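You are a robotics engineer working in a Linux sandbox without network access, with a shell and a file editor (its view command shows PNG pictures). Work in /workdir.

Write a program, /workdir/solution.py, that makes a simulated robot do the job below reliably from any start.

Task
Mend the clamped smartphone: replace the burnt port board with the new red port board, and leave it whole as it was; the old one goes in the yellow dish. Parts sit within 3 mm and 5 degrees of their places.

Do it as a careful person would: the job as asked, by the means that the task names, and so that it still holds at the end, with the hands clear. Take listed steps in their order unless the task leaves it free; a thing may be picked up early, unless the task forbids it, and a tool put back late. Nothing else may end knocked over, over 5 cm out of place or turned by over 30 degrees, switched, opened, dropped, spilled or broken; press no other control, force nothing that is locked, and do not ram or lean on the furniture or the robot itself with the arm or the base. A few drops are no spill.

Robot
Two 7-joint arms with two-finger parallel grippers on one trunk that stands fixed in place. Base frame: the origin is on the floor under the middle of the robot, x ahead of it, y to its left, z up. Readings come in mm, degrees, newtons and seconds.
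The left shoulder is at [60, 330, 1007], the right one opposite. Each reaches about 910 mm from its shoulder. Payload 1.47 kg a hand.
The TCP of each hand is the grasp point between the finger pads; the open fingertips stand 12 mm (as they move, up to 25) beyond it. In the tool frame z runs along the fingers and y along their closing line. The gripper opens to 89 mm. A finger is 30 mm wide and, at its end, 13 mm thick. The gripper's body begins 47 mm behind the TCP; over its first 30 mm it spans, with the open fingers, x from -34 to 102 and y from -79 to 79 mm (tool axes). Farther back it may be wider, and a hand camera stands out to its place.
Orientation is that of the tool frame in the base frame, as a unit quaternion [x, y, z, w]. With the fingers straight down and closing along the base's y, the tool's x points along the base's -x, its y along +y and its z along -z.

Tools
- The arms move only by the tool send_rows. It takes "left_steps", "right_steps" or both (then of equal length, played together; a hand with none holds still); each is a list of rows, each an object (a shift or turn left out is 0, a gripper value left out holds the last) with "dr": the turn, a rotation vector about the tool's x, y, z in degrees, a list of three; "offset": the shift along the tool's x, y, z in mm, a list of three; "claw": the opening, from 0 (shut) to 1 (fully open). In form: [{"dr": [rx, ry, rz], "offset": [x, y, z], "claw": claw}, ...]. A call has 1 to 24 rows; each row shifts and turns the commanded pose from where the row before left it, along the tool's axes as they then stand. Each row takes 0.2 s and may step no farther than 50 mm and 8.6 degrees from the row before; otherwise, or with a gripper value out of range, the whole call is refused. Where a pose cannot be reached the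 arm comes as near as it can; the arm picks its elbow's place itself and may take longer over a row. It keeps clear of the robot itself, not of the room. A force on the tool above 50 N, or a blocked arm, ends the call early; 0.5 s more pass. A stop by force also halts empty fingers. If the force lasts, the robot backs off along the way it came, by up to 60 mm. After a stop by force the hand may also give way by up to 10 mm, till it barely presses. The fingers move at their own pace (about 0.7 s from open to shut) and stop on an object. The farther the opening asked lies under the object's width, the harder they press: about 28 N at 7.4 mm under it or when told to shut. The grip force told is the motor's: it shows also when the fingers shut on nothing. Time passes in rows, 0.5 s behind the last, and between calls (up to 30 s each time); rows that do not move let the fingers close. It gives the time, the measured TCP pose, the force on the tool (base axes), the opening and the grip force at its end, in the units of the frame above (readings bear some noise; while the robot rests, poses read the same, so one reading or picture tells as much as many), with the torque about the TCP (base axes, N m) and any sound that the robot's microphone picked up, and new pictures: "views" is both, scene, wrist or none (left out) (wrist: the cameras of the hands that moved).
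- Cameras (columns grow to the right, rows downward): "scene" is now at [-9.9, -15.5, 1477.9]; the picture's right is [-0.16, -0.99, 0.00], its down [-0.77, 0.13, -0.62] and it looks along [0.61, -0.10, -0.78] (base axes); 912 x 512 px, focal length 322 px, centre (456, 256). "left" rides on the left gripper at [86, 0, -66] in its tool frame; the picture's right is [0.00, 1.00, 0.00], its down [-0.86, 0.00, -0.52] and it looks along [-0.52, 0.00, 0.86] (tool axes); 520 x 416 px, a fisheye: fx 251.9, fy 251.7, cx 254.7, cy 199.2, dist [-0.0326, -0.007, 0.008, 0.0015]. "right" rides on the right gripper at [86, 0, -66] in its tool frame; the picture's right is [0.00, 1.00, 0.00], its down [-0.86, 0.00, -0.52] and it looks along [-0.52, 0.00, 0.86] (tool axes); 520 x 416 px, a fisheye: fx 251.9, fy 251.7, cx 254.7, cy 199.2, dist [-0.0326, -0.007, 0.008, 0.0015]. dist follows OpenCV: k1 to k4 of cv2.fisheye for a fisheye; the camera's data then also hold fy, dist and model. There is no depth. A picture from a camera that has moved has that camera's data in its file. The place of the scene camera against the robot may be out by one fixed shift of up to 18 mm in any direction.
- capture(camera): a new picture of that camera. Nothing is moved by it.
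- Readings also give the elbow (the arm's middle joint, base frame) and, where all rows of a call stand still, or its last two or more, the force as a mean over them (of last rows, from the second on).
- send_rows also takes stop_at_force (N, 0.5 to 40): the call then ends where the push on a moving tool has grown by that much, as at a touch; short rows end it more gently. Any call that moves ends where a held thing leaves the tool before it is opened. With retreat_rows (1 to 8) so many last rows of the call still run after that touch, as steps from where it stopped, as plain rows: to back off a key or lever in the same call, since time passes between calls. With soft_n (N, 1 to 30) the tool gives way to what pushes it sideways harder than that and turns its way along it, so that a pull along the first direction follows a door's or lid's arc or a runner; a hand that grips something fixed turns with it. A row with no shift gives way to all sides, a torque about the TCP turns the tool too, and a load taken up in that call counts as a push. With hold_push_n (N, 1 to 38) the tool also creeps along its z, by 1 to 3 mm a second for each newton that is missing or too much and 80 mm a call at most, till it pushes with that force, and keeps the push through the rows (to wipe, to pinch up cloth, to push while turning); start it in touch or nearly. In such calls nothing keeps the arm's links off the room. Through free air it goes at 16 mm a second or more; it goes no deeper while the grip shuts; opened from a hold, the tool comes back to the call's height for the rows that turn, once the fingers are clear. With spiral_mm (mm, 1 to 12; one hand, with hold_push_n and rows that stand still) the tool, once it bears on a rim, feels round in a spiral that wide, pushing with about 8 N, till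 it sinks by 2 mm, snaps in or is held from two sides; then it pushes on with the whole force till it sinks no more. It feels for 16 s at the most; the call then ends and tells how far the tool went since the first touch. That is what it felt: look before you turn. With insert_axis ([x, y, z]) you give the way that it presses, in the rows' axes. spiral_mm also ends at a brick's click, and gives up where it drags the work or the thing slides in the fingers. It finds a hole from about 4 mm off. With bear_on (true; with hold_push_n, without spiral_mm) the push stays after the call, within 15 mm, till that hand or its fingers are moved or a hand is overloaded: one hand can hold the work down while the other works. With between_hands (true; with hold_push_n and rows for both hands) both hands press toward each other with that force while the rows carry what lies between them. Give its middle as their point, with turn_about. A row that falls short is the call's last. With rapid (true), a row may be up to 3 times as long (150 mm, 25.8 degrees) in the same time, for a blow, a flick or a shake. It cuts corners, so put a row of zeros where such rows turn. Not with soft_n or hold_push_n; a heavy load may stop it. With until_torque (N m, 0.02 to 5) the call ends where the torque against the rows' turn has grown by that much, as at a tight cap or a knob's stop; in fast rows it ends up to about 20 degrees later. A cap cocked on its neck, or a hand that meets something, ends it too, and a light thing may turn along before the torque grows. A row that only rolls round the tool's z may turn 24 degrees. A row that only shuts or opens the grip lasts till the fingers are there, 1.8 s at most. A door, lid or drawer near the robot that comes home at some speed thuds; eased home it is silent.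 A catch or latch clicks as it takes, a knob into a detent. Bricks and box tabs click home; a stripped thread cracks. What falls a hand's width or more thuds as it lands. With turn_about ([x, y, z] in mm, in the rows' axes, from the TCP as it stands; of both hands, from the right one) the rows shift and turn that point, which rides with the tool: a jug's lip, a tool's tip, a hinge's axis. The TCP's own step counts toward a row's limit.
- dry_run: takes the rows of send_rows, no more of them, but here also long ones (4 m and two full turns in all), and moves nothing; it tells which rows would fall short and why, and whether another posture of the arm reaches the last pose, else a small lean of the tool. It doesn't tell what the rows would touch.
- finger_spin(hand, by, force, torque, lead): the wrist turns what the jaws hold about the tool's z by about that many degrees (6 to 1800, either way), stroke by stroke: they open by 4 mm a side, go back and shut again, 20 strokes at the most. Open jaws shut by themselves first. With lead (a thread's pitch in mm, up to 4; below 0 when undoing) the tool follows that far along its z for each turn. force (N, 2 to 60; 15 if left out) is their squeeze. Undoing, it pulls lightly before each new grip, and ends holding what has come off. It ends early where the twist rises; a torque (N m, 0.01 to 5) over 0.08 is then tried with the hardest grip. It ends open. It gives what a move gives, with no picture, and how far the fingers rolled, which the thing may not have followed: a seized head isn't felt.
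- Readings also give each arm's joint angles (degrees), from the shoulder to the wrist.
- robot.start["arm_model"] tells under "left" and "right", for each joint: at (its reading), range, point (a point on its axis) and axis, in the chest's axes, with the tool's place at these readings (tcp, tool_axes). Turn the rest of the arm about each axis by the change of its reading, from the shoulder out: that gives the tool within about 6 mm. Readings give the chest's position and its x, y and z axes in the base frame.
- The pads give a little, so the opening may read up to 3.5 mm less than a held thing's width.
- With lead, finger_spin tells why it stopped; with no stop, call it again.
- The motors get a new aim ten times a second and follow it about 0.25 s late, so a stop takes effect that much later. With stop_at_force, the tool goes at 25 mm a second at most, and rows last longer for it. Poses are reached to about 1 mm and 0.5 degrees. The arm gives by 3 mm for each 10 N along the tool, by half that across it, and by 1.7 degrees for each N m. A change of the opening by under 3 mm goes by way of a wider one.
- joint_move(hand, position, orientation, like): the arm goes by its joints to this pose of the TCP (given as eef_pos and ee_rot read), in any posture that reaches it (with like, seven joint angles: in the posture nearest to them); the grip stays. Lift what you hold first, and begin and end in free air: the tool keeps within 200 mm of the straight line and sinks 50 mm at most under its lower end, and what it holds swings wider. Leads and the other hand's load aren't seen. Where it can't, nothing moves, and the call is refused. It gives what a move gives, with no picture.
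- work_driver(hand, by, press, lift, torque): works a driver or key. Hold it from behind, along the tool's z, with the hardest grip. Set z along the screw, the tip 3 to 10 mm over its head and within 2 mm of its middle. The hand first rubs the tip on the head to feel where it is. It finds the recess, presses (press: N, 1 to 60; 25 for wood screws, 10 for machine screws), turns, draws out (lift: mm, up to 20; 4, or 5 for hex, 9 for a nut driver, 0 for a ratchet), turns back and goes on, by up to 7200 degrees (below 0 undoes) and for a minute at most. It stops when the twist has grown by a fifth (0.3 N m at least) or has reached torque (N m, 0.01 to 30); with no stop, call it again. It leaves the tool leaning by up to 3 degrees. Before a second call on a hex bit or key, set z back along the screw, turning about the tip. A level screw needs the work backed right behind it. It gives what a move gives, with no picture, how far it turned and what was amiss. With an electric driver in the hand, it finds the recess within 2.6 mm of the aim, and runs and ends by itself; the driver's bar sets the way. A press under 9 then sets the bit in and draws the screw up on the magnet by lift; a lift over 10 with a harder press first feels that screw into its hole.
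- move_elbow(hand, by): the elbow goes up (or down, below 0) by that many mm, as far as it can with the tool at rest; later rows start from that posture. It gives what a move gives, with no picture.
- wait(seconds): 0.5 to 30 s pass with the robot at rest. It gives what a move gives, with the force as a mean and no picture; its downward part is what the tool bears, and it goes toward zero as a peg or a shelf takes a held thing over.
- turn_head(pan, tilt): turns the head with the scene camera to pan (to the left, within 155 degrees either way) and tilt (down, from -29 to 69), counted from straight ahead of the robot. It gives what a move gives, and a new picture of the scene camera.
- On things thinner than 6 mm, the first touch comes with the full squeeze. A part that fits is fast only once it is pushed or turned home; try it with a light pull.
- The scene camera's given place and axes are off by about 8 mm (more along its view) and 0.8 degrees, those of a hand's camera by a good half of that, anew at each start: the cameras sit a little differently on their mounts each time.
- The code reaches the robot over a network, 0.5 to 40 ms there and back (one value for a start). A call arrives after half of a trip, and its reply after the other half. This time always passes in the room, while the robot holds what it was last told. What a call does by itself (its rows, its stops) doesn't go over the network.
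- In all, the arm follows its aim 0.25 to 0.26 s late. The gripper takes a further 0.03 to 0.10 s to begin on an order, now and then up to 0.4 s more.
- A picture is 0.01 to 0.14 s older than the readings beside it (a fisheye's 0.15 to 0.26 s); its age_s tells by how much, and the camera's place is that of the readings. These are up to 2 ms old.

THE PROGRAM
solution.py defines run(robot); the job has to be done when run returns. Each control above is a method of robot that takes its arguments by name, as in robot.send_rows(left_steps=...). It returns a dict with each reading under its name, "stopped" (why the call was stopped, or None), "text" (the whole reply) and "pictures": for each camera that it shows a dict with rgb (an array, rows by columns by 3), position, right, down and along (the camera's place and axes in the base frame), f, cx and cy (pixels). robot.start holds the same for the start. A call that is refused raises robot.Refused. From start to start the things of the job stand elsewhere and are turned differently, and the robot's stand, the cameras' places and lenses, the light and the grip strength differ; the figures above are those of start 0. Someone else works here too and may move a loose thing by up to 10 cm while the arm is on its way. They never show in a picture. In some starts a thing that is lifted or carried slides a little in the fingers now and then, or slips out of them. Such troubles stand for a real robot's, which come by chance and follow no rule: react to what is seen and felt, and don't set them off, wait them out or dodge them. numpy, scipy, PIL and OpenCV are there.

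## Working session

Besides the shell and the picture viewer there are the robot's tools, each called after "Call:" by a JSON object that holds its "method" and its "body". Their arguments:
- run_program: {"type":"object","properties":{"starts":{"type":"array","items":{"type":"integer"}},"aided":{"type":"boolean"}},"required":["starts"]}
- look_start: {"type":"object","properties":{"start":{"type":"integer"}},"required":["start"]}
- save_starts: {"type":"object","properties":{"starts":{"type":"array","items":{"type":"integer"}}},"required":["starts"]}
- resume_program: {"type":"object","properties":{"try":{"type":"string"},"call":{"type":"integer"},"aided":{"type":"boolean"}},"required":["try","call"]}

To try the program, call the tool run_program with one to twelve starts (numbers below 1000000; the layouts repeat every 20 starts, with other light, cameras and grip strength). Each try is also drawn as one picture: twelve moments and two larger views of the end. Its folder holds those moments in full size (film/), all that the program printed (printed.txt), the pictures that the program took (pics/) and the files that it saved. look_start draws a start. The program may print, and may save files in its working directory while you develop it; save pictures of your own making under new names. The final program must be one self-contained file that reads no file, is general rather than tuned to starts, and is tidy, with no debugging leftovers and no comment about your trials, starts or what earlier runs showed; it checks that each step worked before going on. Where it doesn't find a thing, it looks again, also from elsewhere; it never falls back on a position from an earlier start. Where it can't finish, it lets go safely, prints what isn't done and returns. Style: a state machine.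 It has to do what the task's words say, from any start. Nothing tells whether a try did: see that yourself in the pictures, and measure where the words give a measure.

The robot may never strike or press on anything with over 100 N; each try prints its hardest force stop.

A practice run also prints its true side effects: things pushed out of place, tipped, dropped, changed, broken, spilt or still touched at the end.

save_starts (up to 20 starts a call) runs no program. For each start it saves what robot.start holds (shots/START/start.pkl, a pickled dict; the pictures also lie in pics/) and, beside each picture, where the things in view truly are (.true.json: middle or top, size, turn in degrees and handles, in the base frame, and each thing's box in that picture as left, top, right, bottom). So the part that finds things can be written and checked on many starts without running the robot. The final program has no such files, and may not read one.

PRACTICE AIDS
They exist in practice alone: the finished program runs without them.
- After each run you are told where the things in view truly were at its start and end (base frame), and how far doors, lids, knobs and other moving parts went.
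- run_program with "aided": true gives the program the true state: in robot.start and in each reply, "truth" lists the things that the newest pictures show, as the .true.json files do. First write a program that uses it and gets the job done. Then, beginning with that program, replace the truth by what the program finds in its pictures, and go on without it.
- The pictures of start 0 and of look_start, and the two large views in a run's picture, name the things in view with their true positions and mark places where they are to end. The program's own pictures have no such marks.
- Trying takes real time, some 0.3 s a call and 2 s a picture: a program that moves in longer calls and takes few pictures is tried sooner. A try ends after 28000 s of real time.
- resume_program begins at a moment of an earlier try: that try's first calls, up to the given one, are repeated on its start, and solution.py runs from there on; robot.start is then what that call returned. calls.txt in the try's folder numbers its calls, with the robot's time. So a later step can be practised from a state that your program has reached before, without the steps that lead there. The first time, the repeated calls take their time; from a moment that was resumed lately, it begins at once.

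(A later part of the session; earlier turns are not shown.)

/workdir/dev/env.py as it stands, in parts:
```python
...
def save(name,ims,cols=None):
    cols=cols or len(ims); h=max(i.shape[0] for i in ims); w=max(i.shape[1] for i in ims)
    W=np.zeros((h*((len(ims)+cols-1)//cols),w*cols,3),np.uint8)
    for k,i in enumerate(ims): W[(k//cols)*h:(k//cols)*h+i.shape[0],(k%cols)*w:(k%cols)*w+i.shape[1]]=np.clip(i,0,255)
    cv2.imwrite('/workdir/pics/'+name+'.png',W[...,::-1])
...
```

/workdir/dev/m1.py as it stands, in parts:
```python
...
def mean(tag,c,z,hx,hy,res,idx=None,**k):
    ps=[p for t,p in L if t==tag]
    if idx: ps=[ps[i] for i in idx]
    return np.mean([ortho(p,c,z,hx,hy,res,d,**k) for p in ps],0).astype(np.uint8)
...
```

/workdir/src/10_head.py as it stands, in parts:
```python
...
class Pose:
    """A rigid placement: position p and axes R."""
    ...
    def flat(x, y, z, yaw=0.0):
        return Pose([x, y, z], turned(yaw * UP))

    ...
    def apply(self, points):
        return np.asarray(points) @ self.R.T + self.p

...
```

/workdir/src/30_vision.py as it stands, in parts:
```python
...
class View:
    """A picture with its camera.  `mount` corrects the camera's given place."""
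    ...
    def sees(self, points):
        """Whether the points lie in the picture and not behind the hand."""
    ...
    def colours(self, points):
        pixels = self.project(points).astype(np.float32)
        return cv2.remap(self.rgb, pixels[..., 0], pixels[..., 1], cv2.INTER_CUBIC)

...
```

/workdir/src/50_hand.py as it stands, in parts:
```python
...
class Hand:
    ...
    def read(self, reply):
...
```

View /workdir/pics/a.png

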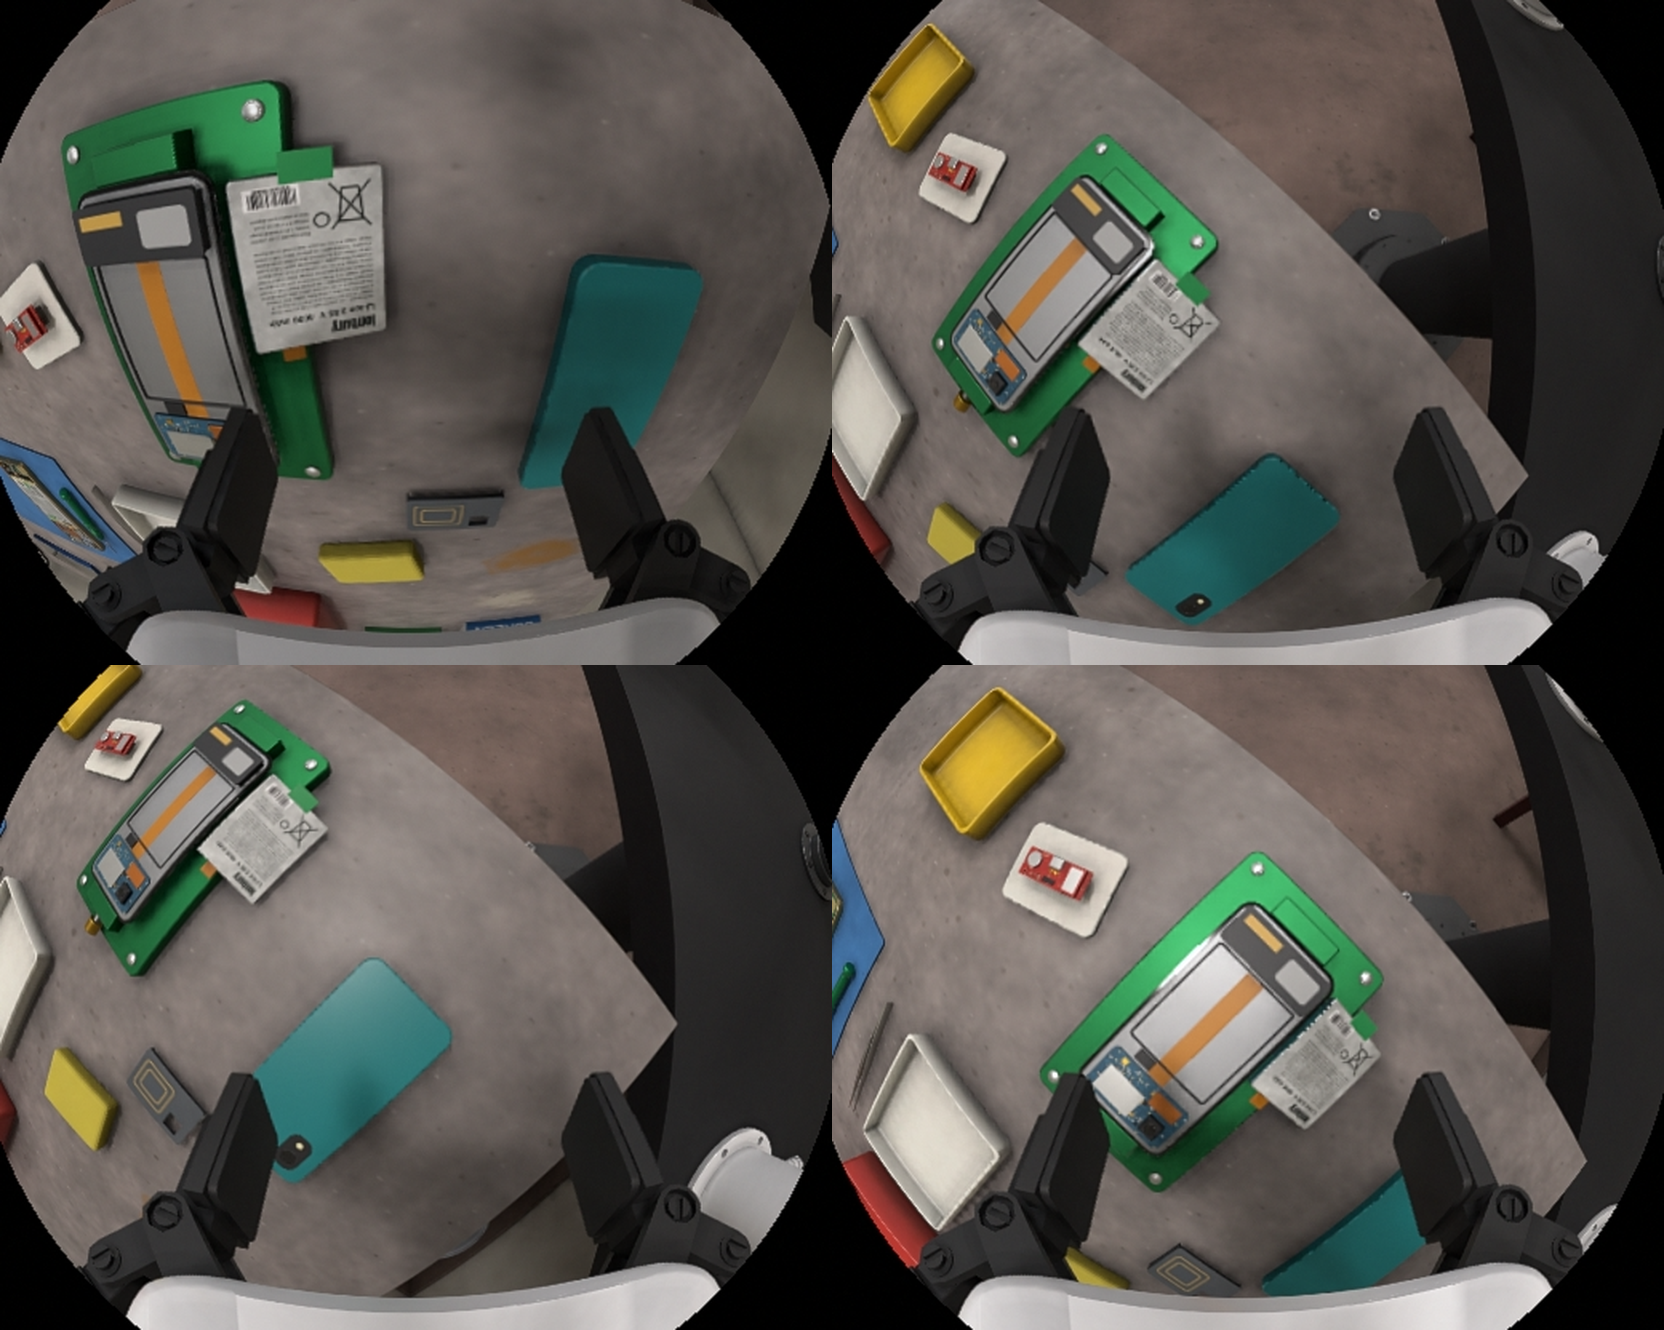

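Call:
{"method": "run_program", "body": {"starts": [0,2,3], "aided": true}}

```text
start 0: the program crashed; ended at 387 s after 268 calls; force stops 5, the hardest at 50 N; side effects: none; picture: runs/025_start0/film.png
truly, at the start (base frame, mm): red port board middle [578.0, -41.0, 794.0], turned -26.0 degrees; back shell middle [495.0, 43.0, 807.0], turned -45.0 degrees; yellow dish top [651.0, -134.0, 784.0], turned -45.0 degrees; felt cleaning pad middle [587.0, 220.0, 788.0]; board rest middle [578.0, -41.0, 786.0], turned -26.0 degrees; white parts tray middle [693.0, 128.0, 790.0], turned -45.0 degrees; yellow dish middle [651.0, -134.0, 791.0], turned -45.0 degrees; steel tweezers middle [768.0, 81.0, 784.0], turned 50.0 degrees; tweezer leg middle [756.0, 71.0, 784.0], turned to -0.0 degrees (shut 0.0, open 4.0)
truly, at the end (base frame, mm): red port board middle [578.0, -41.0, 794.0], turned -26.0 degrees; speaker module middle [323.0, 127.0, 782.0], turned -45.0 degrees; pouch battery middle [373.0, 62.0, 783.0], turned -45.0 degrees; aerial frame middle [508.0, 208.0, 783.0], turned -45.0 degrees; back shell middle [401.0, 189.0, 784.0], turned -45.0 degrees; burnt port board middle [513.0, -33.0, 782.0], turned 18.0 degrees; yellow dish top [651.0, -134.0, 784.0], turned -45.0 degrees; board rest middle [578.0, -41.0, 786.0], turned -26.0 degrees; yellow dish middle [651.0, -134.0, 791.0], turned -45.0 degrees; white parts tray middle [693.0, 128.0, 790.0], turned -45.0 degrees; felt cleaning pad middle [587.0, 220.0, 788.0]; open phone middle [884.0, -7.0, 787.0], turned -37.0 degrees; red scrap tray middle [799.0, 262.0, 800.0], turned -45.0 degrees; rubber work mat middle [923.0, -39.0, 781.0], turned -45.0 degrees
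truly, parts that move: tweezer leg turns from 0 (shut) to 4 (open) degrees: -0 at the start, -0 to -0 on the way, -0 at the end
 FIND burnt port board -> GRIP (65.9,-40.7,0.0;63.0) ['pop'] q [74. 36.]
[344]    fit grip OLD_BOARD 1 3 (66.1,-40.5,0.0;62.7) s0.87 v1.00 pic 77
[345] GRIP burnt port board -> FIND (66.1,-40.5,0.0;62.7) ['pop'] 
[351]    fit sight_dish DISH 1 3 (234.9,-15.6,0.0;179.9) s0.95 v1.00 pic 78
[355]    fit inspect OLD_BOARD 1 4 (65.7,-40.8,-0.4;62.9) s1.00 v1.00 pic 79
[357]    fit inspect OLD_BOARD 2 4 (65.7,-40.8,-0.5;62.9) s0.91 v1.00 pic 80
[357]    fit inspect OLD_BOARD 2 6 (65.6,-40.8,-0.4;62.8 t1.7) s0.91 v1.00 pic 80
[357]    fit inspect OLD_BOARD 2 3 (65.8,-40.7,0.0;62.9) s0.90 v1.00 pic 80
[357] FIND burnt port board -> GRIP (65.8,-40.7,0.0;62.9) ['pop'] q [73. 36.]
[358]    STOP stopped in row 1 (left hand): the force on the tool passed its limit at 50 N (the readings are from after the  f [-0.3 -0.6  3.3] w 57.1
[365]    unfold [62.8, 10.7, -32.1, 101.8, 6.1, 69.4, -105.9]
[371]    fit grip OLD_BOARD 1 3 (66.0,-40.5,0.0;62.5) s1.00 v1.00 pic 81
[372] GRIP burnt port board -> FIND (66.0,-40.5,0.0;62.5) ['pop'] 
[378]    fit sight_dish DISH 1 3 (234.8,-15.8,0.0;179.9) s0.97 v1.00 pic 82
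[382]    fit inspect OLD_BOARD 1 4 (65.8,-40.7,-1.1;63.0) s1.00 v1.00 pic 83
[384]    fit inspect OLD_BOARD 2 4 (65.9,-40.6,-0.2;62.9) s1.00 v1.00 pic 84
[384]    fit inspect OLD_BOARD 2 6 (65.9,-40.6,-0.3;62.9 t0.6) s0.99 v1.00 pic 84
[384]    fit inspect OLD_BOARD 2 3 (65.9,-40.6,0.0;62.8) s0.99 v1.00 pic 84
[384] FIND burnt port board -> GRIP (65.9,-40.6,0.0;62.8) ['pop'] q [75. 37.]
[385]    STOP stopped in row 1 (left hand): the force on the tool passed its limit at 50 N (the readings are from after the  f [-1.4 -0.5  3.7] w 72.8
[386]    fit grip OLD_BOARD 1 3 (65.5,-40.1,0.0;60.6) s0.73 v1.00 pic 85
[387] GRIP burnt port board -> FIND (65.5,-40.1,0.0;60.6) ['pop'] 
Traceback (most recent call last):
  File "solution.py", line 1179, in run
    m=Mender(robot); H=m.hand; upto(m,5); part=m.new
                               ~~~~^^^^^
  File "solution.py", line 1140, in upto
    try: s=hs[s]()
           ~~~~~^^
  File "solution.py", line 1093, in g
    r=f(self,*a,**k); after(self,r,*a,**k); return r
  File "solution.py", line 707, in find
    raise Stuck(f"too many tries with the {part.name}")
<run_path>.Stuck: too many tries with the burnt port board

start 2: the program ran to its end; ended at 521 s after 437 calls; force stops 0; side effects: none; picture: runs/025_start2/film.png
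truly, at the start (base frame, mm): red port board middle [578.0, -45.0, 794.0], turned -45.0 degrees; back shell middle [530.0, 78.0, 807.0], turned -45.0 degrees; yellow dish top [686.0, -99.0, 784.0], turned -45.0 degrees; felt cleaning pad middle [622.0, 255.0, 788.0]; board rest middle [578.0, -45.0, 786.0], turned -45.0 degrees; yellow dish middle [686.0, -99.0, 791.0], turned -45.0 degrees; white parts tray middle [728.0, 163.0, 790.0], turned -45.0 degrees
truly, at the end (base frame, mm): red port board middle [577.0, -45.0, 794.0], turned -45.0 degrees; speaker module middle [410.0, 111.0, 782.0], turned -45.0 degrees; pouch battery middle [350.0, 246.0, 783.0], turned -45.0 degrees; aerial frame middle [535.0, 236.0, 783.0], turned -45.0 degrees; back shell middle [435.0, 211.0, 784.0], turned -46.0 degrees; burnt port board middle [684.0, -99.0, 786.0], turned -32.0 degrees; yellow dish top [686.0, -98.0, 784.0], turned -45.0 degrees; board rest middle [578.0, -45.0, 786.0], turned -45.0 degrees; yellow dish middle [686.0, -98.0, 791.0], turned -45.0 degrees; steel tweezers middle [804.0, 116.0, 784.0], turned 50.0 degrees; white parts tray middle [728.0, 163.0, 790.0], turned -45.0 degrees; tweezer leg middle [791.0, 106.0, 784.0], turned to -0.0 degrees (shut 0.0, open 4.0); felt cleaning pad middle [622.0, 255.0, 788.0]; rubber work mat middle [958.0, -3.0, 781.0], turned -45.0 degrees; red scrap tray middle [834.0, 297.0, 800.0], turned -45.0 degrees
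truly, parts that move: tweezer leg turns from 0 (shut) to 4 (open) degrees: -0 at the start, -0 to -0 on the way, -0 at the end; left brown drawer slides from 0 (shut) to 340 (open) mm: 0 at the start, 0 to 0 on the way, 0 at the end
p']
[467]    fit inspect NEW_BOARD 1 4 (120.7,-53.1,11.4;-0.6) s1.00 v1.00 pic 75
[469]    fit inspect NEW_BOARD 2 4 (120.7,-53.0,11.8;-0.7) s0.97 v1.00 pic 76
[469]    fit inspect NEW_BOARD 2 6 (120.7,-53.0,11.7;-0.7 t1.2) s0.95 v1.00 pic 76
[469]    fit inspect NEW_BOARD 2 3 (120.8,-53.0,12.0;-0.7) s0.98 v1.00 pic 76
   on post [-0.03 -0.35  0.    0.    0.   -0.23]
=== round 5
[475]    feel deep 2.5 False tips [116.63 -52.86  11.36] part  w 23.0 ['pop']
deep h -1.5 ask 13 tips [-4.84  0.06 -1.64] w 17.2 gf 13.6 [480]       TRUE red port board [120. -51.  22.] -1 0
lift 16.8 13.8
[484]       TRUE red port board [ -0. -48.  36.] 0 0
   hold change [-1.21  0.29  0.    0.   -0.   -0.18] 0.85 free [ 1.29  0.29  2.48  0.22 -1.17 -0.32] 0.94
[485]       TRUE red port board [  1. -49.  32.] 0 0
[487]       TRUE red port board [  1. -50.  28.] 0 0
[487]    feel run 1.5 True tips [ -4.35 -49.16  24.43] part (-0.7,-48.9,26.1;0.1 t0.4) w 16.8 ['pop']
   land [-0.34 -0.19  2.72  0.03 -0.36 -0.1 ]
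   open [ 0.65 -1.04  2.62  0.03 -0.36 -0.1 ] []
[492]    fit inspect NEW_BOARD 1 4 (0.3,-49.3,24.5;-0.1) s1.00 v1.00 pic 79
[494]    fit inspect NEW_BOARD 2 4 (0.3,-49.2,24.6;-0.2) s0.88 v1.00 pic 80
[494]    fit inspect NEW_BOARD 2 6 (0.3,-49.2,24.6;-0.2 t0.5) s0.88 v1.00 pic 80
[494]    fit inspect NEW_BOARD 2 3 (0.3,-49.2,24.6;-0.2) s0.86 v1.00 pic 80
   lies [ 0.71 -0.5   1.16  0.    0.   -0.35]
[499]       TRUE red port board [  1. -48.  25.] 0 0
[499]    feel press 3.0 True tips [ -5.11 -49.85  26.7 ] part  w 0.1 ['snap']
   press top 3.30 ['snap']
[505]    feel ribgrip 1.5 True tips [ -5.02 -49.45  24.4 ] part  w 20.0 ['snap']
   ribgrip tips [-6.21  0.67 -0.32] 16.2 3.8 [508]       TRUE red port board [  1. -48.  31.] 0 0
lift 16.2 3.8 ['pop']
[511]       TRUE red port board [123. -53.  20.] 0 0
   hold change [-0.18  1.1  -0.    0.    0.    0.41] 0.92 free [ 0.84  1.14  1.19  0.25 -1.26  0.51] 0.97
[512]       TRUE red port board [120. -53.  17.] -1 0
[514]       TRUE red port board [120. -53.  14.] 0 0
[514]    feel run 1.0 True tips [114.38 -53.31  12.34] part (120.4,-53.0,12.7;-0.6 t0.1) w 16.2 ['pop']
[519]    fit inspect NEW_BOARD 1 4 (120.0,-53.8,11.8;-0.6) s1.00 v1.00 pic 82
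[521]    fit inspect NEW_BOARD 2 4 (120.0,-53.7,11.7;-0.7) s0.83 v1.00 pic 83
[521]    fit inspect NEW_BOARD 2 6 (120.0,-53.8,11.7;-0.6 t1.6) s0.82 v1.00 pic 83
[521]    fit inspect NEW_BOARD 2 3 (120.0,-53.7,12.0;-0.6) s0.82 v1.00 pic 83
   on post [-0.79 -1.1   0.    0.    0.   -0.16]

start 3: the program crashed; ended at 103 s after 72 calls; force stops 0; side effects: rp battery is still touched; picture: runs/025_start3/film.png
truly, at the start (base frame, mm): red port board middle [596.0, 56.0, 794.0], turned -17.0 degrees; back shell middle [530.0, 148.0, 807.0], turned -45.0 degrees; yellow dish top [686.0, -28.0, 784.0], turned -45.0 degrees; felt cleaning pad middle [622.0, 325.0, 788.0]; board rest middle [596.0, 56.0, 786.0], turned -17.0 degrees; white parts tray middle [728.0, 233.0, 790.0], turned -45.0 degrees; yellow dish middle [686.0, -28.0, 791.0], turned -45.0 degrees
truly, at the end (base frame, mm): red port board middle [596.0, 56.0, 794.0], turned -17.0 degrees; speaker module middle [496.0, 114.0, 806.0], turned -45.0 degrees; pouch battery middle [526.0, 144.0, 811.0], turned -45.0 degrees; aerial frame middle [539.0, 308.0, 783.0], turned -45.0 degrees; back shell middle [428.0, 290.0, 784.0], turned -45.0 degrees; yellow dish top [686.0, -28.0, 784.0], turned -45.0 degrees; board rest middle [596.0, 56.0, 786.0], turned -17.0 degrees; felt cleaning pad middle [622.0, 325.0, 788.0]; white parts tray middle [728.0, 233.0, 790.0], turned -45.0 degrees; yellow dish middle [686.0, -28.0, 791.0], turned -45.0 degrees; steel tweezers middle [804.0, 186.0, 784.0], turned 50.0 degrees; tweezer leg middle [791.0, 177.0, 784.0], turned to -0.0 degrees (shut 0.0, open 4.0); precision screwdriver middle [867.0, 153.0, 788.0], turned 39.0 degrees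; charging board middle [880.0, 47.0, 788.0], turned -37.0 degrees; red scrap tray middle [834.0, 368.0, 800.0], turned -45.0 degrees; fitted battery middle [912.0, 90.0, 788.0], turned -37.0 degrees
truly, parts that move: tweezer leg turns from 0 (shut) to 4 (open) degrees: -0 at the start, -0 to -0 on the way, -0 at the end
 v1.00 pic 16
[71] FIND aerial frame -> GRIP (0.0,41.3,23.4;-0.1)  q [60. 27.]
[72]    fit grip AERIAL 1 3 (-0.2,41.2,23.4;0.1) s0.97 v1.00 pic 17
[76]    feel lower_beside 2.5 False tips [ 0.08 41.93 25.91] part  w 60.0 
[77]    close 43.0 w 53.1 gf 21.7 tip 1.33 fz -0.1 
[78]       TRUE aerial frame [-0. 42. 31.] 0 0
[78] GRIP aerial frame -> PARK (-0.2,41.2,23.4;0.1) ['pop'] 
[80]       TRUE aerial frame [-107.  119.   17.] 0 0
[83]       TRUE aerial frame [-107.  119.    3.] 0 0
[83]    feel park 2.0 True tips [-106.89  119.88    1.13] part (-107.0,119.1,-0.2;0.1 t0.2) w 53.1 ['pop']
[85] PARK aerial frame -> FIND (-107.0,119.1,-0.2;0.1 t0.2) ['pop'] 
[88]    fit inspect AERIAL 1 4 (-106.9,119.2,-0.8;0.4) s0.98 v1.00 pic 18
[90]    fit inspect AERIAL 2 4 (-107.0,119.2,-0.9;0.3) s0.97 v1.00 pic 19
[90]    fit inspect AERIAL 2 6 (-107.0,119.2,-0.9;0.2 t0.7) s0.96 v1.00 pic 19
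[90]    fit inspect AERIAL 2 3 (-107.0,119.2,-0.9;0.4) s0.97 v1.00 pic 19
[90] FIND aerial frame -> NEXT (-107.0,119.2,-0.9;0.4) ['pop'] q [53. 18.]
[92]    fit inspect BATTERY 1 4 (-0.1,-6.8,23.6;0.0) s1.00 v0.78 pic 20
[94]    fit inspect BATTERY 2 4 (-0.2,-6.8,23.4;0.0) s0.92 v0.89 pic 21
[94]    fit inspect BATTERY 2 6 (-0.2,-6.8,23.4;0.0 t0.1) s0.93 v0.89 pic 21
[94]    fit inspect BATTERY 2 3 (-0.2,-6.8,23.4;0.0) s0.92 v0.89 pic 21
[94] FIND battery -> GRIP (-0.2,-6.8,23.4;0.0)  q [67. 22.]
[97]    fit grip BATTERY 1 3 (-0.3,-7.1,23.4;0.1) s0.97 v1.00 pic 22
[100]    feel lower_beside 2.5 False tips [ 0.11 -6.94 27.13] part  w 52.5 
[101]    close 36.0 w 45.9 gf 21.3 tip 1.97 fz 1.1 ['pop']
[102]       TRUE pouch battery [-0. -6. 32.] 0 0
[102] GRIP battery -> PARK (-0.3,-7.1,23.4;0.1) ['pop'] 
Traceback (most recent call last):
  File "solution.py", line 1179, in run
    m=Mender(robot); H=m.hand; upto(m,5); part=m.new
                               ~~~~^^^^^
  File "solution.py", line 1140, in upto
    try: s=hs[s]()
           ~~~~~^^
  File "solution.py", line 1093, in g
    r=f(self,*a,**k); after(self,r,*a,**k); return r
  File "solution.py", line 772, in park
    spot = self.free_spot(part)
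  File "solution.py", line 939, in free_spot
    raise Stuck(f"there is no room to lay down the {part.name}")
<run_path>.Stuck: there is no room to lay down the battery
```

```bash
cd /workdir; for d in runs/025_*; do echo "#### $d"; grep -v 'fit inspect\|feel ' $d/printed.txt | grep 'STOP\|LOST\|Stuck'; grep -v 'fit inspect\|feel \|TRUE' $d/printed.txt | sed -n '/FIND speaker -> NEXT/,$p' | cut -c1-200; done
```

```text
#### runs/025_start0
[165]    STOP stopped in row 8 (left hand): the held thing left the tool; the commanded pose is now the measured one f [-0.8 -0.8  0.4] w 14.6
LOST
[255]    STOP stopped in row 1 (left hand): the force on the tool passed its limit at 50 N (the readings are from after the  f [ 0.7 -1.6  1.7] w 27.7
[301]    STOP stopped in row 1 (left hand): the force on the tool passed its limit at 50 N (the readings are from after the  f [-0.4 -0.5  0.7] w 64.4
[328]    STOP stopped in row 1 (left hand): the force on the tool passed its limit at 50 N (the readings are from after the  f [-0.2 -0.4  4. ] w 23.0
[358]    STOP stopped in row 1 (left hand): the force on the tool passed its limit at 50 N (the readings are from after the  f [-0.3 -0.6  3.3] w 57.1
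[385]    STOP stopped in row 1 (left hand): the force on the tool passed its limit at 50 N (the readings are from after the  f [-1.4 -0.5  3.7] w 72.8
    raise Stuck(f"too many tries with the {part.name}")
<run_path>.Stuck: too many tries with the burnt port board
[146] FIND speaker -> NEXT (-181.7,-61.6,0.0;0.1) ['pop'] q [ 87. -22.]
[150]    fit sight_dish DISH 1 3 (234.8,-15.4,0.0;-179.9) s0.93 v1.00 pic 30
[155] FIND burnt port board -> GRIP (-0.1,-49.0,23.4;-0.2)  q [100.  41.]
[158]    fit grip OLD_BOARD 1 3 (-0.2,-49.2,23.4;0.0) s0.87 v1.00 pic 33
[162]    close 15.0 w 16.4 gf 4.8 tip 0.84 fz 2.5 
[163] GRIP burnt port board -> DISCARD (-0.2,-49.2,23.4;0.0) ['pop'] 
[165]    STOP stopped in row 8 (left hand): the held thing left the tool; the commanded pose is now the measured one f [-0.8 -0.8  0.4] w 14.6
LOST
[170]    fit sight_dish DISH 1 3 (235.0,-15.6,0.0;179.9) s0.99 v1.00 pic 34
[173]    candidates ['(65.7,-41.0,-0.7;62.9)', '(118.0,-1.0,11.3;19.3)', '(119.3,8.5,8.6;-14.1)']
[177] FIND burnt port board -> GRIP (66.0,-40.8,0.0;62.8) ['pop'] q [90. 54.]
[180]    fit grip OLD_BOARD 1 3 (66.1,-40.4,0.0;62.6) s0.98 v1.00 pic 37
[181] GRIP burnt port board -> FIND (66.1,-40.4,0.0;62.6) ['pop'] 
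[187]    fit sight_dish DISH 1 3 (235.0,-15.5,0.0;179.9) s0.97 v1.00 pic 38
[194] FIND burnt port board -> GRIP (65.9,-40.8,0.0;62.8) ['pop'] q [89. 52.]
[196]    fit grip OLD_BOARD 1 3 (66.0,-40.5,0.0;63.1) s1.00 v1.00 pic 41
[197] GRIP burnt port board -> FIND (66.0,-40.5,0.0;63.1) ['pop'] 
[202]    fit sight_dish DISH 1 3 (234.8,-15.5,0.0;179.9) s0.99 v1.00 pic 42
[209] FIND burnt port board -> GRIP (65.9,-40.5,0.0;62.8) ['pop'] q [88. 51.]
[211]    fit grip OLD_BOARD 1 3 (65.8,-40.7,0.0;62.9) s0.82 v1.00 pic 45
[212] GRIP burnt port board -> FIND (65.8,-40.7,0.0;62.9) ['pop'] 
[218]    fit sight_dish DISH 1 3 (234.8,-15.6,0.0;179.9) s0.97 v1.00 pic 46
[224] FIND burnt port board -> GRIP (65.7,-40.5,0.0;62.6) ['pop'] q [87. 50.]
[226]    fit grip OLD_BOARD 1 3 (66.0,-40.6,0.0;62.9) s0.92 v1.00 pic 49
[227] GRIP burnt port board -> FIND (66.0,-40.6,0.0;62.9) ['pop'] 
[233]    fit sight_dish DISH 1 3 (234.7,-15.6,0.0;180.0) s0.98 v1.00 pic 50
[239] FIND burnt port board -> GRIP (65.7,-40.6,0.0;62.9) ['pop'] q [87. 48.]
[241]    fit grip OLD_BOARD 1 3 (66.1,-40.6,0.0;63.0) s0.92 v1.00 pic 53
[242] GRIP burnt port board -> FIND (66.1,-40.6,0.0;63.0) ['pop'] 
[247]    fit sight_dish DISH 1 3 (235.3,-15.6,0.0;179.8) s0.94 v1.00 pic 54
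[254] FIND burnt port board -> GRIP (65.8,-40.5,0.0;62.9) ['pop'] q [86. 48.]
[255]    STOP stopped in row 1 (left hand): the force on the tool passed its limit at 50 N (the readings are from after the  f [ 0.7 -1.6  1.7] w 27.7
[256]    fit grip OLD_BOARD 1 3 (66.0,-40.6,0.0;62.8) s0.97 v1.00 pic 57
[257] GRIP burnt port board -> FIND (66.0,-40.6,0.0;62.8) ['pop'] 
[263]    fit sight_dish DISH 1 3 (235.0,-15.6,0.0;179.9) s0.98 v1.00 pic 58
[270] FIND burnt port board -> GRIP (65.7,-40.8,-0.9;62.9) ['pop'] q [85. 47.]
[272]    fit grip OLD_BOARD 1 3 (65.6,-41.5,-0.9;62.4) s0.98 v1.00 pic 61
[273] GRIP burnt port board -> FIND (65.6,-41.5,-0.9;62.4) ['pop'] 
[278]    fit sight_dish DISH 1 3 (234.8,-15.4,0.0;179.8) s0.98 v1.00 pic 62
[285] FIND burnt port board -> GRIP (65.8,-40.7,0.0;63.1) ['pop'] q [84. 45.]
[287]    fit grip OLD_BOARD 1 3 (66.0,-40.8,0.0;63.0) s0.82 v1.00 pic 65
[288] GRIP burnt port board -> FIND (66.0,-40.8,0.0;63.0) ['pop'] 
[293]    fit sight_dish DISH 1 3 (235.0,-15.6,0.0;179.9) s0.98 v1.00 pic 66
[300] FIND burnt port board -> GRIP (65.8,-40.5,0.0;62.8) ['pop'] q [83. 44.]
[301]    STOP stopped in row 1 (left hand): the force on the tool passed its limit at 50 N (the readings are from after the  f [-0.4 -0.5  0.7] w 64.4
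[308]    unfold [65.0, 11.0, -34.5, 101.8, 6.6, 69.3, -106.0]
[313]    fit grip OLD_BOARD 1 3 (65.8,-40.7,0.0;62.6) s0.87 v1.00 pic 69
[314] GRIP burnt port board -> FIND (65.8,-40.7,0.0;62.6) ['pop'] 
[320]    fit sight_dish DISH 1 3 (235.1,-15.7,0.0;180.0) s0.97 v1.00 pic 70
[326] FIND burnt port board -> GRIP (65.8,-40.9,-0.9;62.8) ['pop'] q [75. 37.]
[328]    STOP stopped in row 1 (left hand): the force on the tool passed its limit at 50 N (the readings are from after the  f [-0.2 -0.4  4. ] w 23.0
[329]    fit grip OLD_BOARD 1 3 (65.6,-41.5,-0.9;62.7) s0.87 v1.00 pic 73
[330] GRIP burnt port board -> FIND (65.6,-41.5,-0.9;62.7) ['pop'] 
[335]    fit sight_dish DISH 1 3 (235.0,-15.5,0.0;179.8) s1.00 v1.00 pic 74
[342] FIND burnt port board -> GRIP (65.9,-40.7,0.0;63.0) ['pop'] q [74. 36.]
[344]    fit grip OLD_BOARD 1 3 (66.1,-40.5,0.0;62.7) s0.87 v1.00 pic 77
[345] GRIP burnt port board -> FIND (66.1,-40.5,0.0;62.7) ['pop'] 
[351]    fit sight_dish DISH 1 3 (234.9,-15.6,0.0;179.9) s0.95 v1.00 pic 78
[357] FIND burnt port board -> GRIP (65.8,-40.7,0.0;62.9) ['pop'] q [73. 36.]
[358]    STOP stopped in row 1 (left hand): the force on the tool passed its limit at 50 N (the readings are from after the  f [-0.3 -0.6  3.3] w 57.1
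[365]    unfold [62.8, 10.7, -32.1, 101.8, 6.1, 69.4, -105.9]
[371]    fit grip OLD_BOARD 1 3 (66.0,-40.5,0.0;62.5) s1.00 v1.00 pic 81
[372] GRIP burnt port board -> FIND (66.0,-40.5,0.0;62.5) ['pop'] 
[378]    fit sight_dish DISH 1 3 (234.8,-15.8,0.0;179.9) s0.97 v1.00 pic 82
[384] FIND burnt port board -> GRIP (65.9,-40.6,0.0;62.8) ['pop'] q [75. 37.]
[385]    STOP stopped in row 1 (left hand): the force on the tool passed its limit at 50 N (the readings are from after the  f [-1.4 -0.5  3.7] w 72.8
[386]    fit grip OLD_BOARD 1 3 (65.5,-40.1,0.0;60.6) s0.73 v1.00 pic 85
[387] GRIP burnt port board -> FIND (65.5,-40.1,0.0;60.6) ['pop'] 
Traceback (most recent call last):
  File "solution.py", line 1179, in run
    m=Mender(robot); H=m.hand; upto(m,5); part=m.new
                               ~~~~^^^^^
  File "solution.py", line 1140, in upto
    try: s=hs[s]()
           ~~~~~^^
  File "solution.py", line 1093, in g
    r=f(self,*a,**k); after(self,r,*a,**k); return r
  File "solution.py", line 707, in find
    raise Stuck(f"too many tries with the {part.name}")
<run_path>.Stuck: too many tries with the burnt port board
#### runs/025_start2
[149] FIND speaker -> NEXT (-108.2,-62.5,0.0;-0.4) ['pop'] q [82.  2.]
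[153]    fit sight_dish DISH 1 3 (234.5,-13.4,0.0;-179.7) s0.51 v1.00 pic 30
[153]    fit sight_dish DISH 1 3 (156.1,-172.0,0.0;75.2) s0.00 v0.00 pic 30
[153]    fit sight_dish DISH 1 3 (171.0,-186.8,0.0;95.2) s0.00 v0.00 pic 30
[155]    fit sight_dish DISH 1 3 (234.6,-13.4,0.0;-179.7) s0.70 v1.00 pic 31
[161] FIND burnt port board -> GRIP (-0.0,-49.0,23.4;-0.2)  q [88. 33.]
[163]    fit grip OLD_BOARD 1 3 (-0.4,-48.7,23.4;0.2) s0.79 v1.00 pic 34
[168]    close 15.0 w 16.3 gf 4.7 tip 0.94 fz 2.7 
[169] GRIP burnt port board -> DISCARD (-0.4,-48.7,23.4;0.2) ['pop'] 
[173]    fit sight_dish DISH 1 3 (275.3,-4.8,0.0;93.1) s0.10 v0.88 pic 35
[173]    fit sight_dish DISH 1 3 (234.3,-14.2,0.0;-179.6) s0.72 v0.61 pic 35
[180] DISCARD burnt port board -> FIND (233.5,-16.1,4.0;10.5) ['pop'] 
[185]    fit sight_dish DISH 1 3 (234.5,-13.3,0.0;-179.7) s0.76 v1.00 pic 36
[190] FIND burnt port board -> NEXT (233.7,-16.0,4.0;12.4) ['pop'] q [55. 63.]
[194]    candidates ['(120.6,-52.6,12.5;-0.6)', '(232.7,-16.3,4.7;11.9)']
=== round 0
lift 16.9 20.5
   hold change [-1.4   0.11  0.    0.    0.   -0.46] 0.85 free [ 1.71  0.17  3.17  1.67 -2.14 -0.5 ] 0.94
   land [ 0.1   0.29  2.8  -0.21 -0.09  0.08]
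   open [ 0.17 -0.07  3.   -0.21 -0.09  0.08] []
   lies [ 0.31 -0.45  1.37  0.    0.    0.05]
   press top 2.99 ['snap']
lift 16.4 3.2 ['pop']
   hold change [0.48 0.86 0.   0.   0.   0.36] 0.89 free [ 1.48  1.01  1.22  1.85 -1.56  0.57] 0.92
   on post [ 0.8  -0.8   0.    0.    0.    0.67]
=== round 1
lift 16.9 10.4
   hold change [-1.44  0.34  0.    0.    0.    0.41] 0.8 free [ 1.95  0.19  3.49 -3.68 -1.62  0.4 ] 0.94
   land [ 0.   -0.27  1.01  0.15 -0.06  0.14]
   open [ 0.61  0.01  1.2  -0.    0.    0.03] []
   lies [ 0.3  -0.39  1.06  0.    0.   -0.67]
   press top 3.20 ['snap']
lift 16.4 3.4 ['pop']
   hold change [ 0.68  0.79  0.    0.   -0.    1.56] 0.84 free [ 1.45  0.86  0.94 -0.47 -1.46  1.83] 0.95
   on post [-0.45  0.07  0.    0.    0.    0.03]
=== round 2
lift 17.2 20.7
   hold change [-1.01  0.26  0.    0.   -0.   -0.21] 0.89 free [ 1.77  0.27  2.89 -0.36 -1.94 -0.17] 0.97
   land [-0.02 -0.24  2.41 -0.06 -0.15 -0.28]
   open [ 0.05 -0.31  2.71 -0.06 -0.15 -0.28] []
   lies [ 0.41 -0.42  0.95  0.    0.   -0.16]
   press top 3.10 ['snap']
lift 16.1 3.8 ['pop']
   hold change [0.02 1.05 0.   0.   0.   0.66] 0.85 free [ 1.41  1.17  1.64  1.11 -1.84  0.86] 0.92
   on post [ 0.23 -1.67  0.    0.    0.    0.35]
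=== round 3
lift 17.0 13.6
   hold change [-0.66  0.35 -0.    0.    0.   -0.07] 0.87 free [ 1.6   0.33  2.3  -0.08 -1.2  -0.14] 0.95
   land [-0.01  0.45  2.6   0.    0.   -0.37]
   land [ 0.27  0.35  2.6   0.   -0.    0.14]
   land [-0.22 -0.14  2.9   0.   -0.    0.14]
   open [-0.15  0.07  3.1   0.   -0.    0.14] []
   lies [ 0.62 -0.45  1.77  0.    0.    0.22]
   press top 3.40 ['snap']
lift 16.2 3.1 ['pop']
   hold change [0.58 0.24 0.   0.   0.   1.65] 0.85 free [ 1.1   0.3   0.65 -0.04 -0.85  1.85] 0.98
   on post [0.19 0.02 0.   0.   0.   0.08]
=== round 4
lift 16.8 15.9
   hold change [-1.19  0.37  0.   -0.    0.    0.03] 0.84 free [ 1.76  0.25  3.06 -3.   -1.66  0.12] 0.92
   land [-0.34 -0.32  1.4  -0.21 -0.09 -0.1 ]
   open [ 0.58  0.18  1.6  -0.21 -0.09 -0.1 ] []
   lies [ 0.08 -0.62  0.    0.    0.   -0.38]
   press top 2.99 ['snap']
lift 16.4 3.2 ['pop']
   hold change [-0.57  0.79  0.    0.    0.    0.62] 0.89 free [ 1.2   0.81  1.93 -0.23 -1.4   0.62] 0.9
   on post [-0.03 -0.35  0.    0.    0.   -0.23]
=== round 5
lift 16.8 13.8
   hold change [-1.21  0.29  0.    0.   -0.   -0.18] 0.85 free [ 1.29  0.29  2.48  0.22 -1.17 -0.32] 0.94
   land [-0.34 -0.19  2.72  0.03 -0.36 -0.1 ]
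   open [ 0.65 -1.04  2.62  0.03 -0.36 -0.1 ] []
   lies [ 0.71 -0.5   1.16  0.    0.   -0.35]
   press top 3.30 ['snap']
lift 16.2 3.8 ['pop']
   hold change [-0.18  1.1  -0.    0.    0.    0.41] 0.92 free [ 0.84  1.14  1.19  0.25 -1.26  0.51] 0.97
   on post [-0.79 -1.1   0.    0.    0.   -0.16]
#### runs/025_start3
    raise Stuck(f"there is no room to lay down the {part.name}")
<run_path>.Stuck: there is no room to lay down the battery
```

```bash
cd /workdir; cat > dev/rv.py <<'EOF'
exec(open('/workdir/dev/env.py').read())
import re
def load(run):
    """views of a run (left camera), its mount and phone"""
    txt=open(f'/workdir/runs/{run}/printed.txt').read()
    m=re.search(r'calibrate \[(.*?)\] \[(.*?)\] (\S+)',txt)
    mount=np.array(m[1].split(),float); phone=Pose.flat(*map(float,m[2].split()),float(m[3]))
    vs=[]
    for f in sorted(glob.glob(f'/workdir/runs/{run}/pics/*_left.png'),key=lambda f:int(os.path.basename(f).split('_')[0]))[1:]:
        d=json.load(open(f[:-4]+'.json')); d['rgb']=cv2.imread(f)[...,::-1].copy()
        vs.append(d)
    return vs,mount,phone
EOF
cat runs/025_start3/pics/000_left.json; echo; cat > dev/e11.py <<'EOF'
exec(open('/workdir/dev/rv.py').read())
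ims=[]
for run in ('025_start0','025_start2','025_start3'):
    vs,mount,phone=load(run)
    view=View(vs[8],89,mount)
    across, along = np.meshgrid(np.arange(-330.0, -48.0, 2.0), np.arange(-120.0, 170.0, 2.0))
    points = phone.apply(np.stack([across, along, 0 * across], -1))
    raw=view.colours(points)
    picture = np.log(cv2.GaussianBlur(raw, (0, 0), 1.2).clip(0) + 10)
    picture -= np.median(picture, axis=(0, 1))
    tint = np.ptp(picture, axis=-1); edge = np.hypot(*np.gradient(picture.mean(-1)))
    m=np.stack([view.sees(points),tint<0.2,edge<0.06],-1)*255.
    ims+= [vs[8]['rgb']]+[cv2.resize(x[::-1],None,fx=2.8,fy=2.8,interpolation=0) for x in (raw,m)]
save('a',ims,3)
EOF
python3 dev/e11.py
```

```text
{"position": [387.3, 368.8, 1150.7], "right": [-0.002, 1.0, 0.001], "down": [0.8562, 0.0012, 0.5167], "along": [0.5167, 0.0018, -0.8562], "f": 251.9, "cx": 254.7, "cy": 199.2, "fy": 251.7, "dist": [-0.0326, -0.007, 0.008, 0.0015], "model": "fisheye", "age_s": 0.233}
```

View /workdir/pics/a.png

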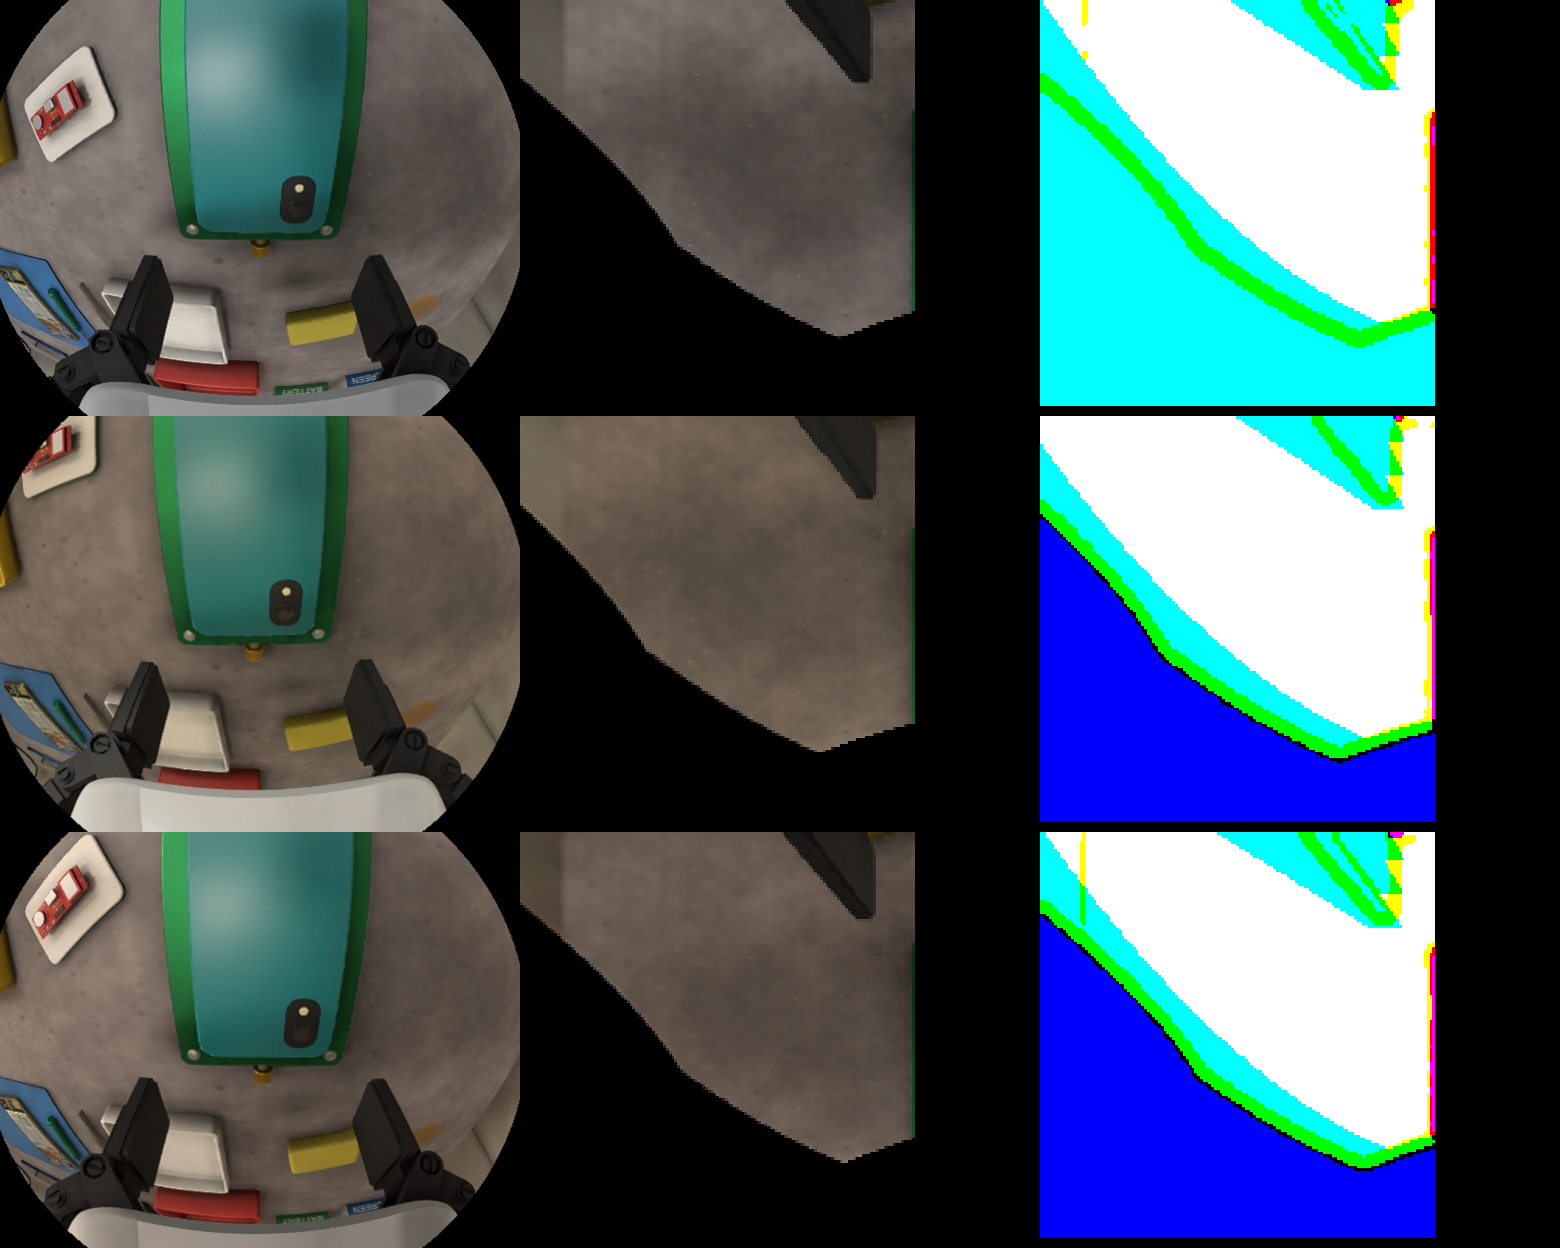

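```bash
cd /workdir; sed -i 's/vs\[8\]/vs[7]/g' dev/e11.py; python3 dev/e11.py
```

```text
(no output)
```

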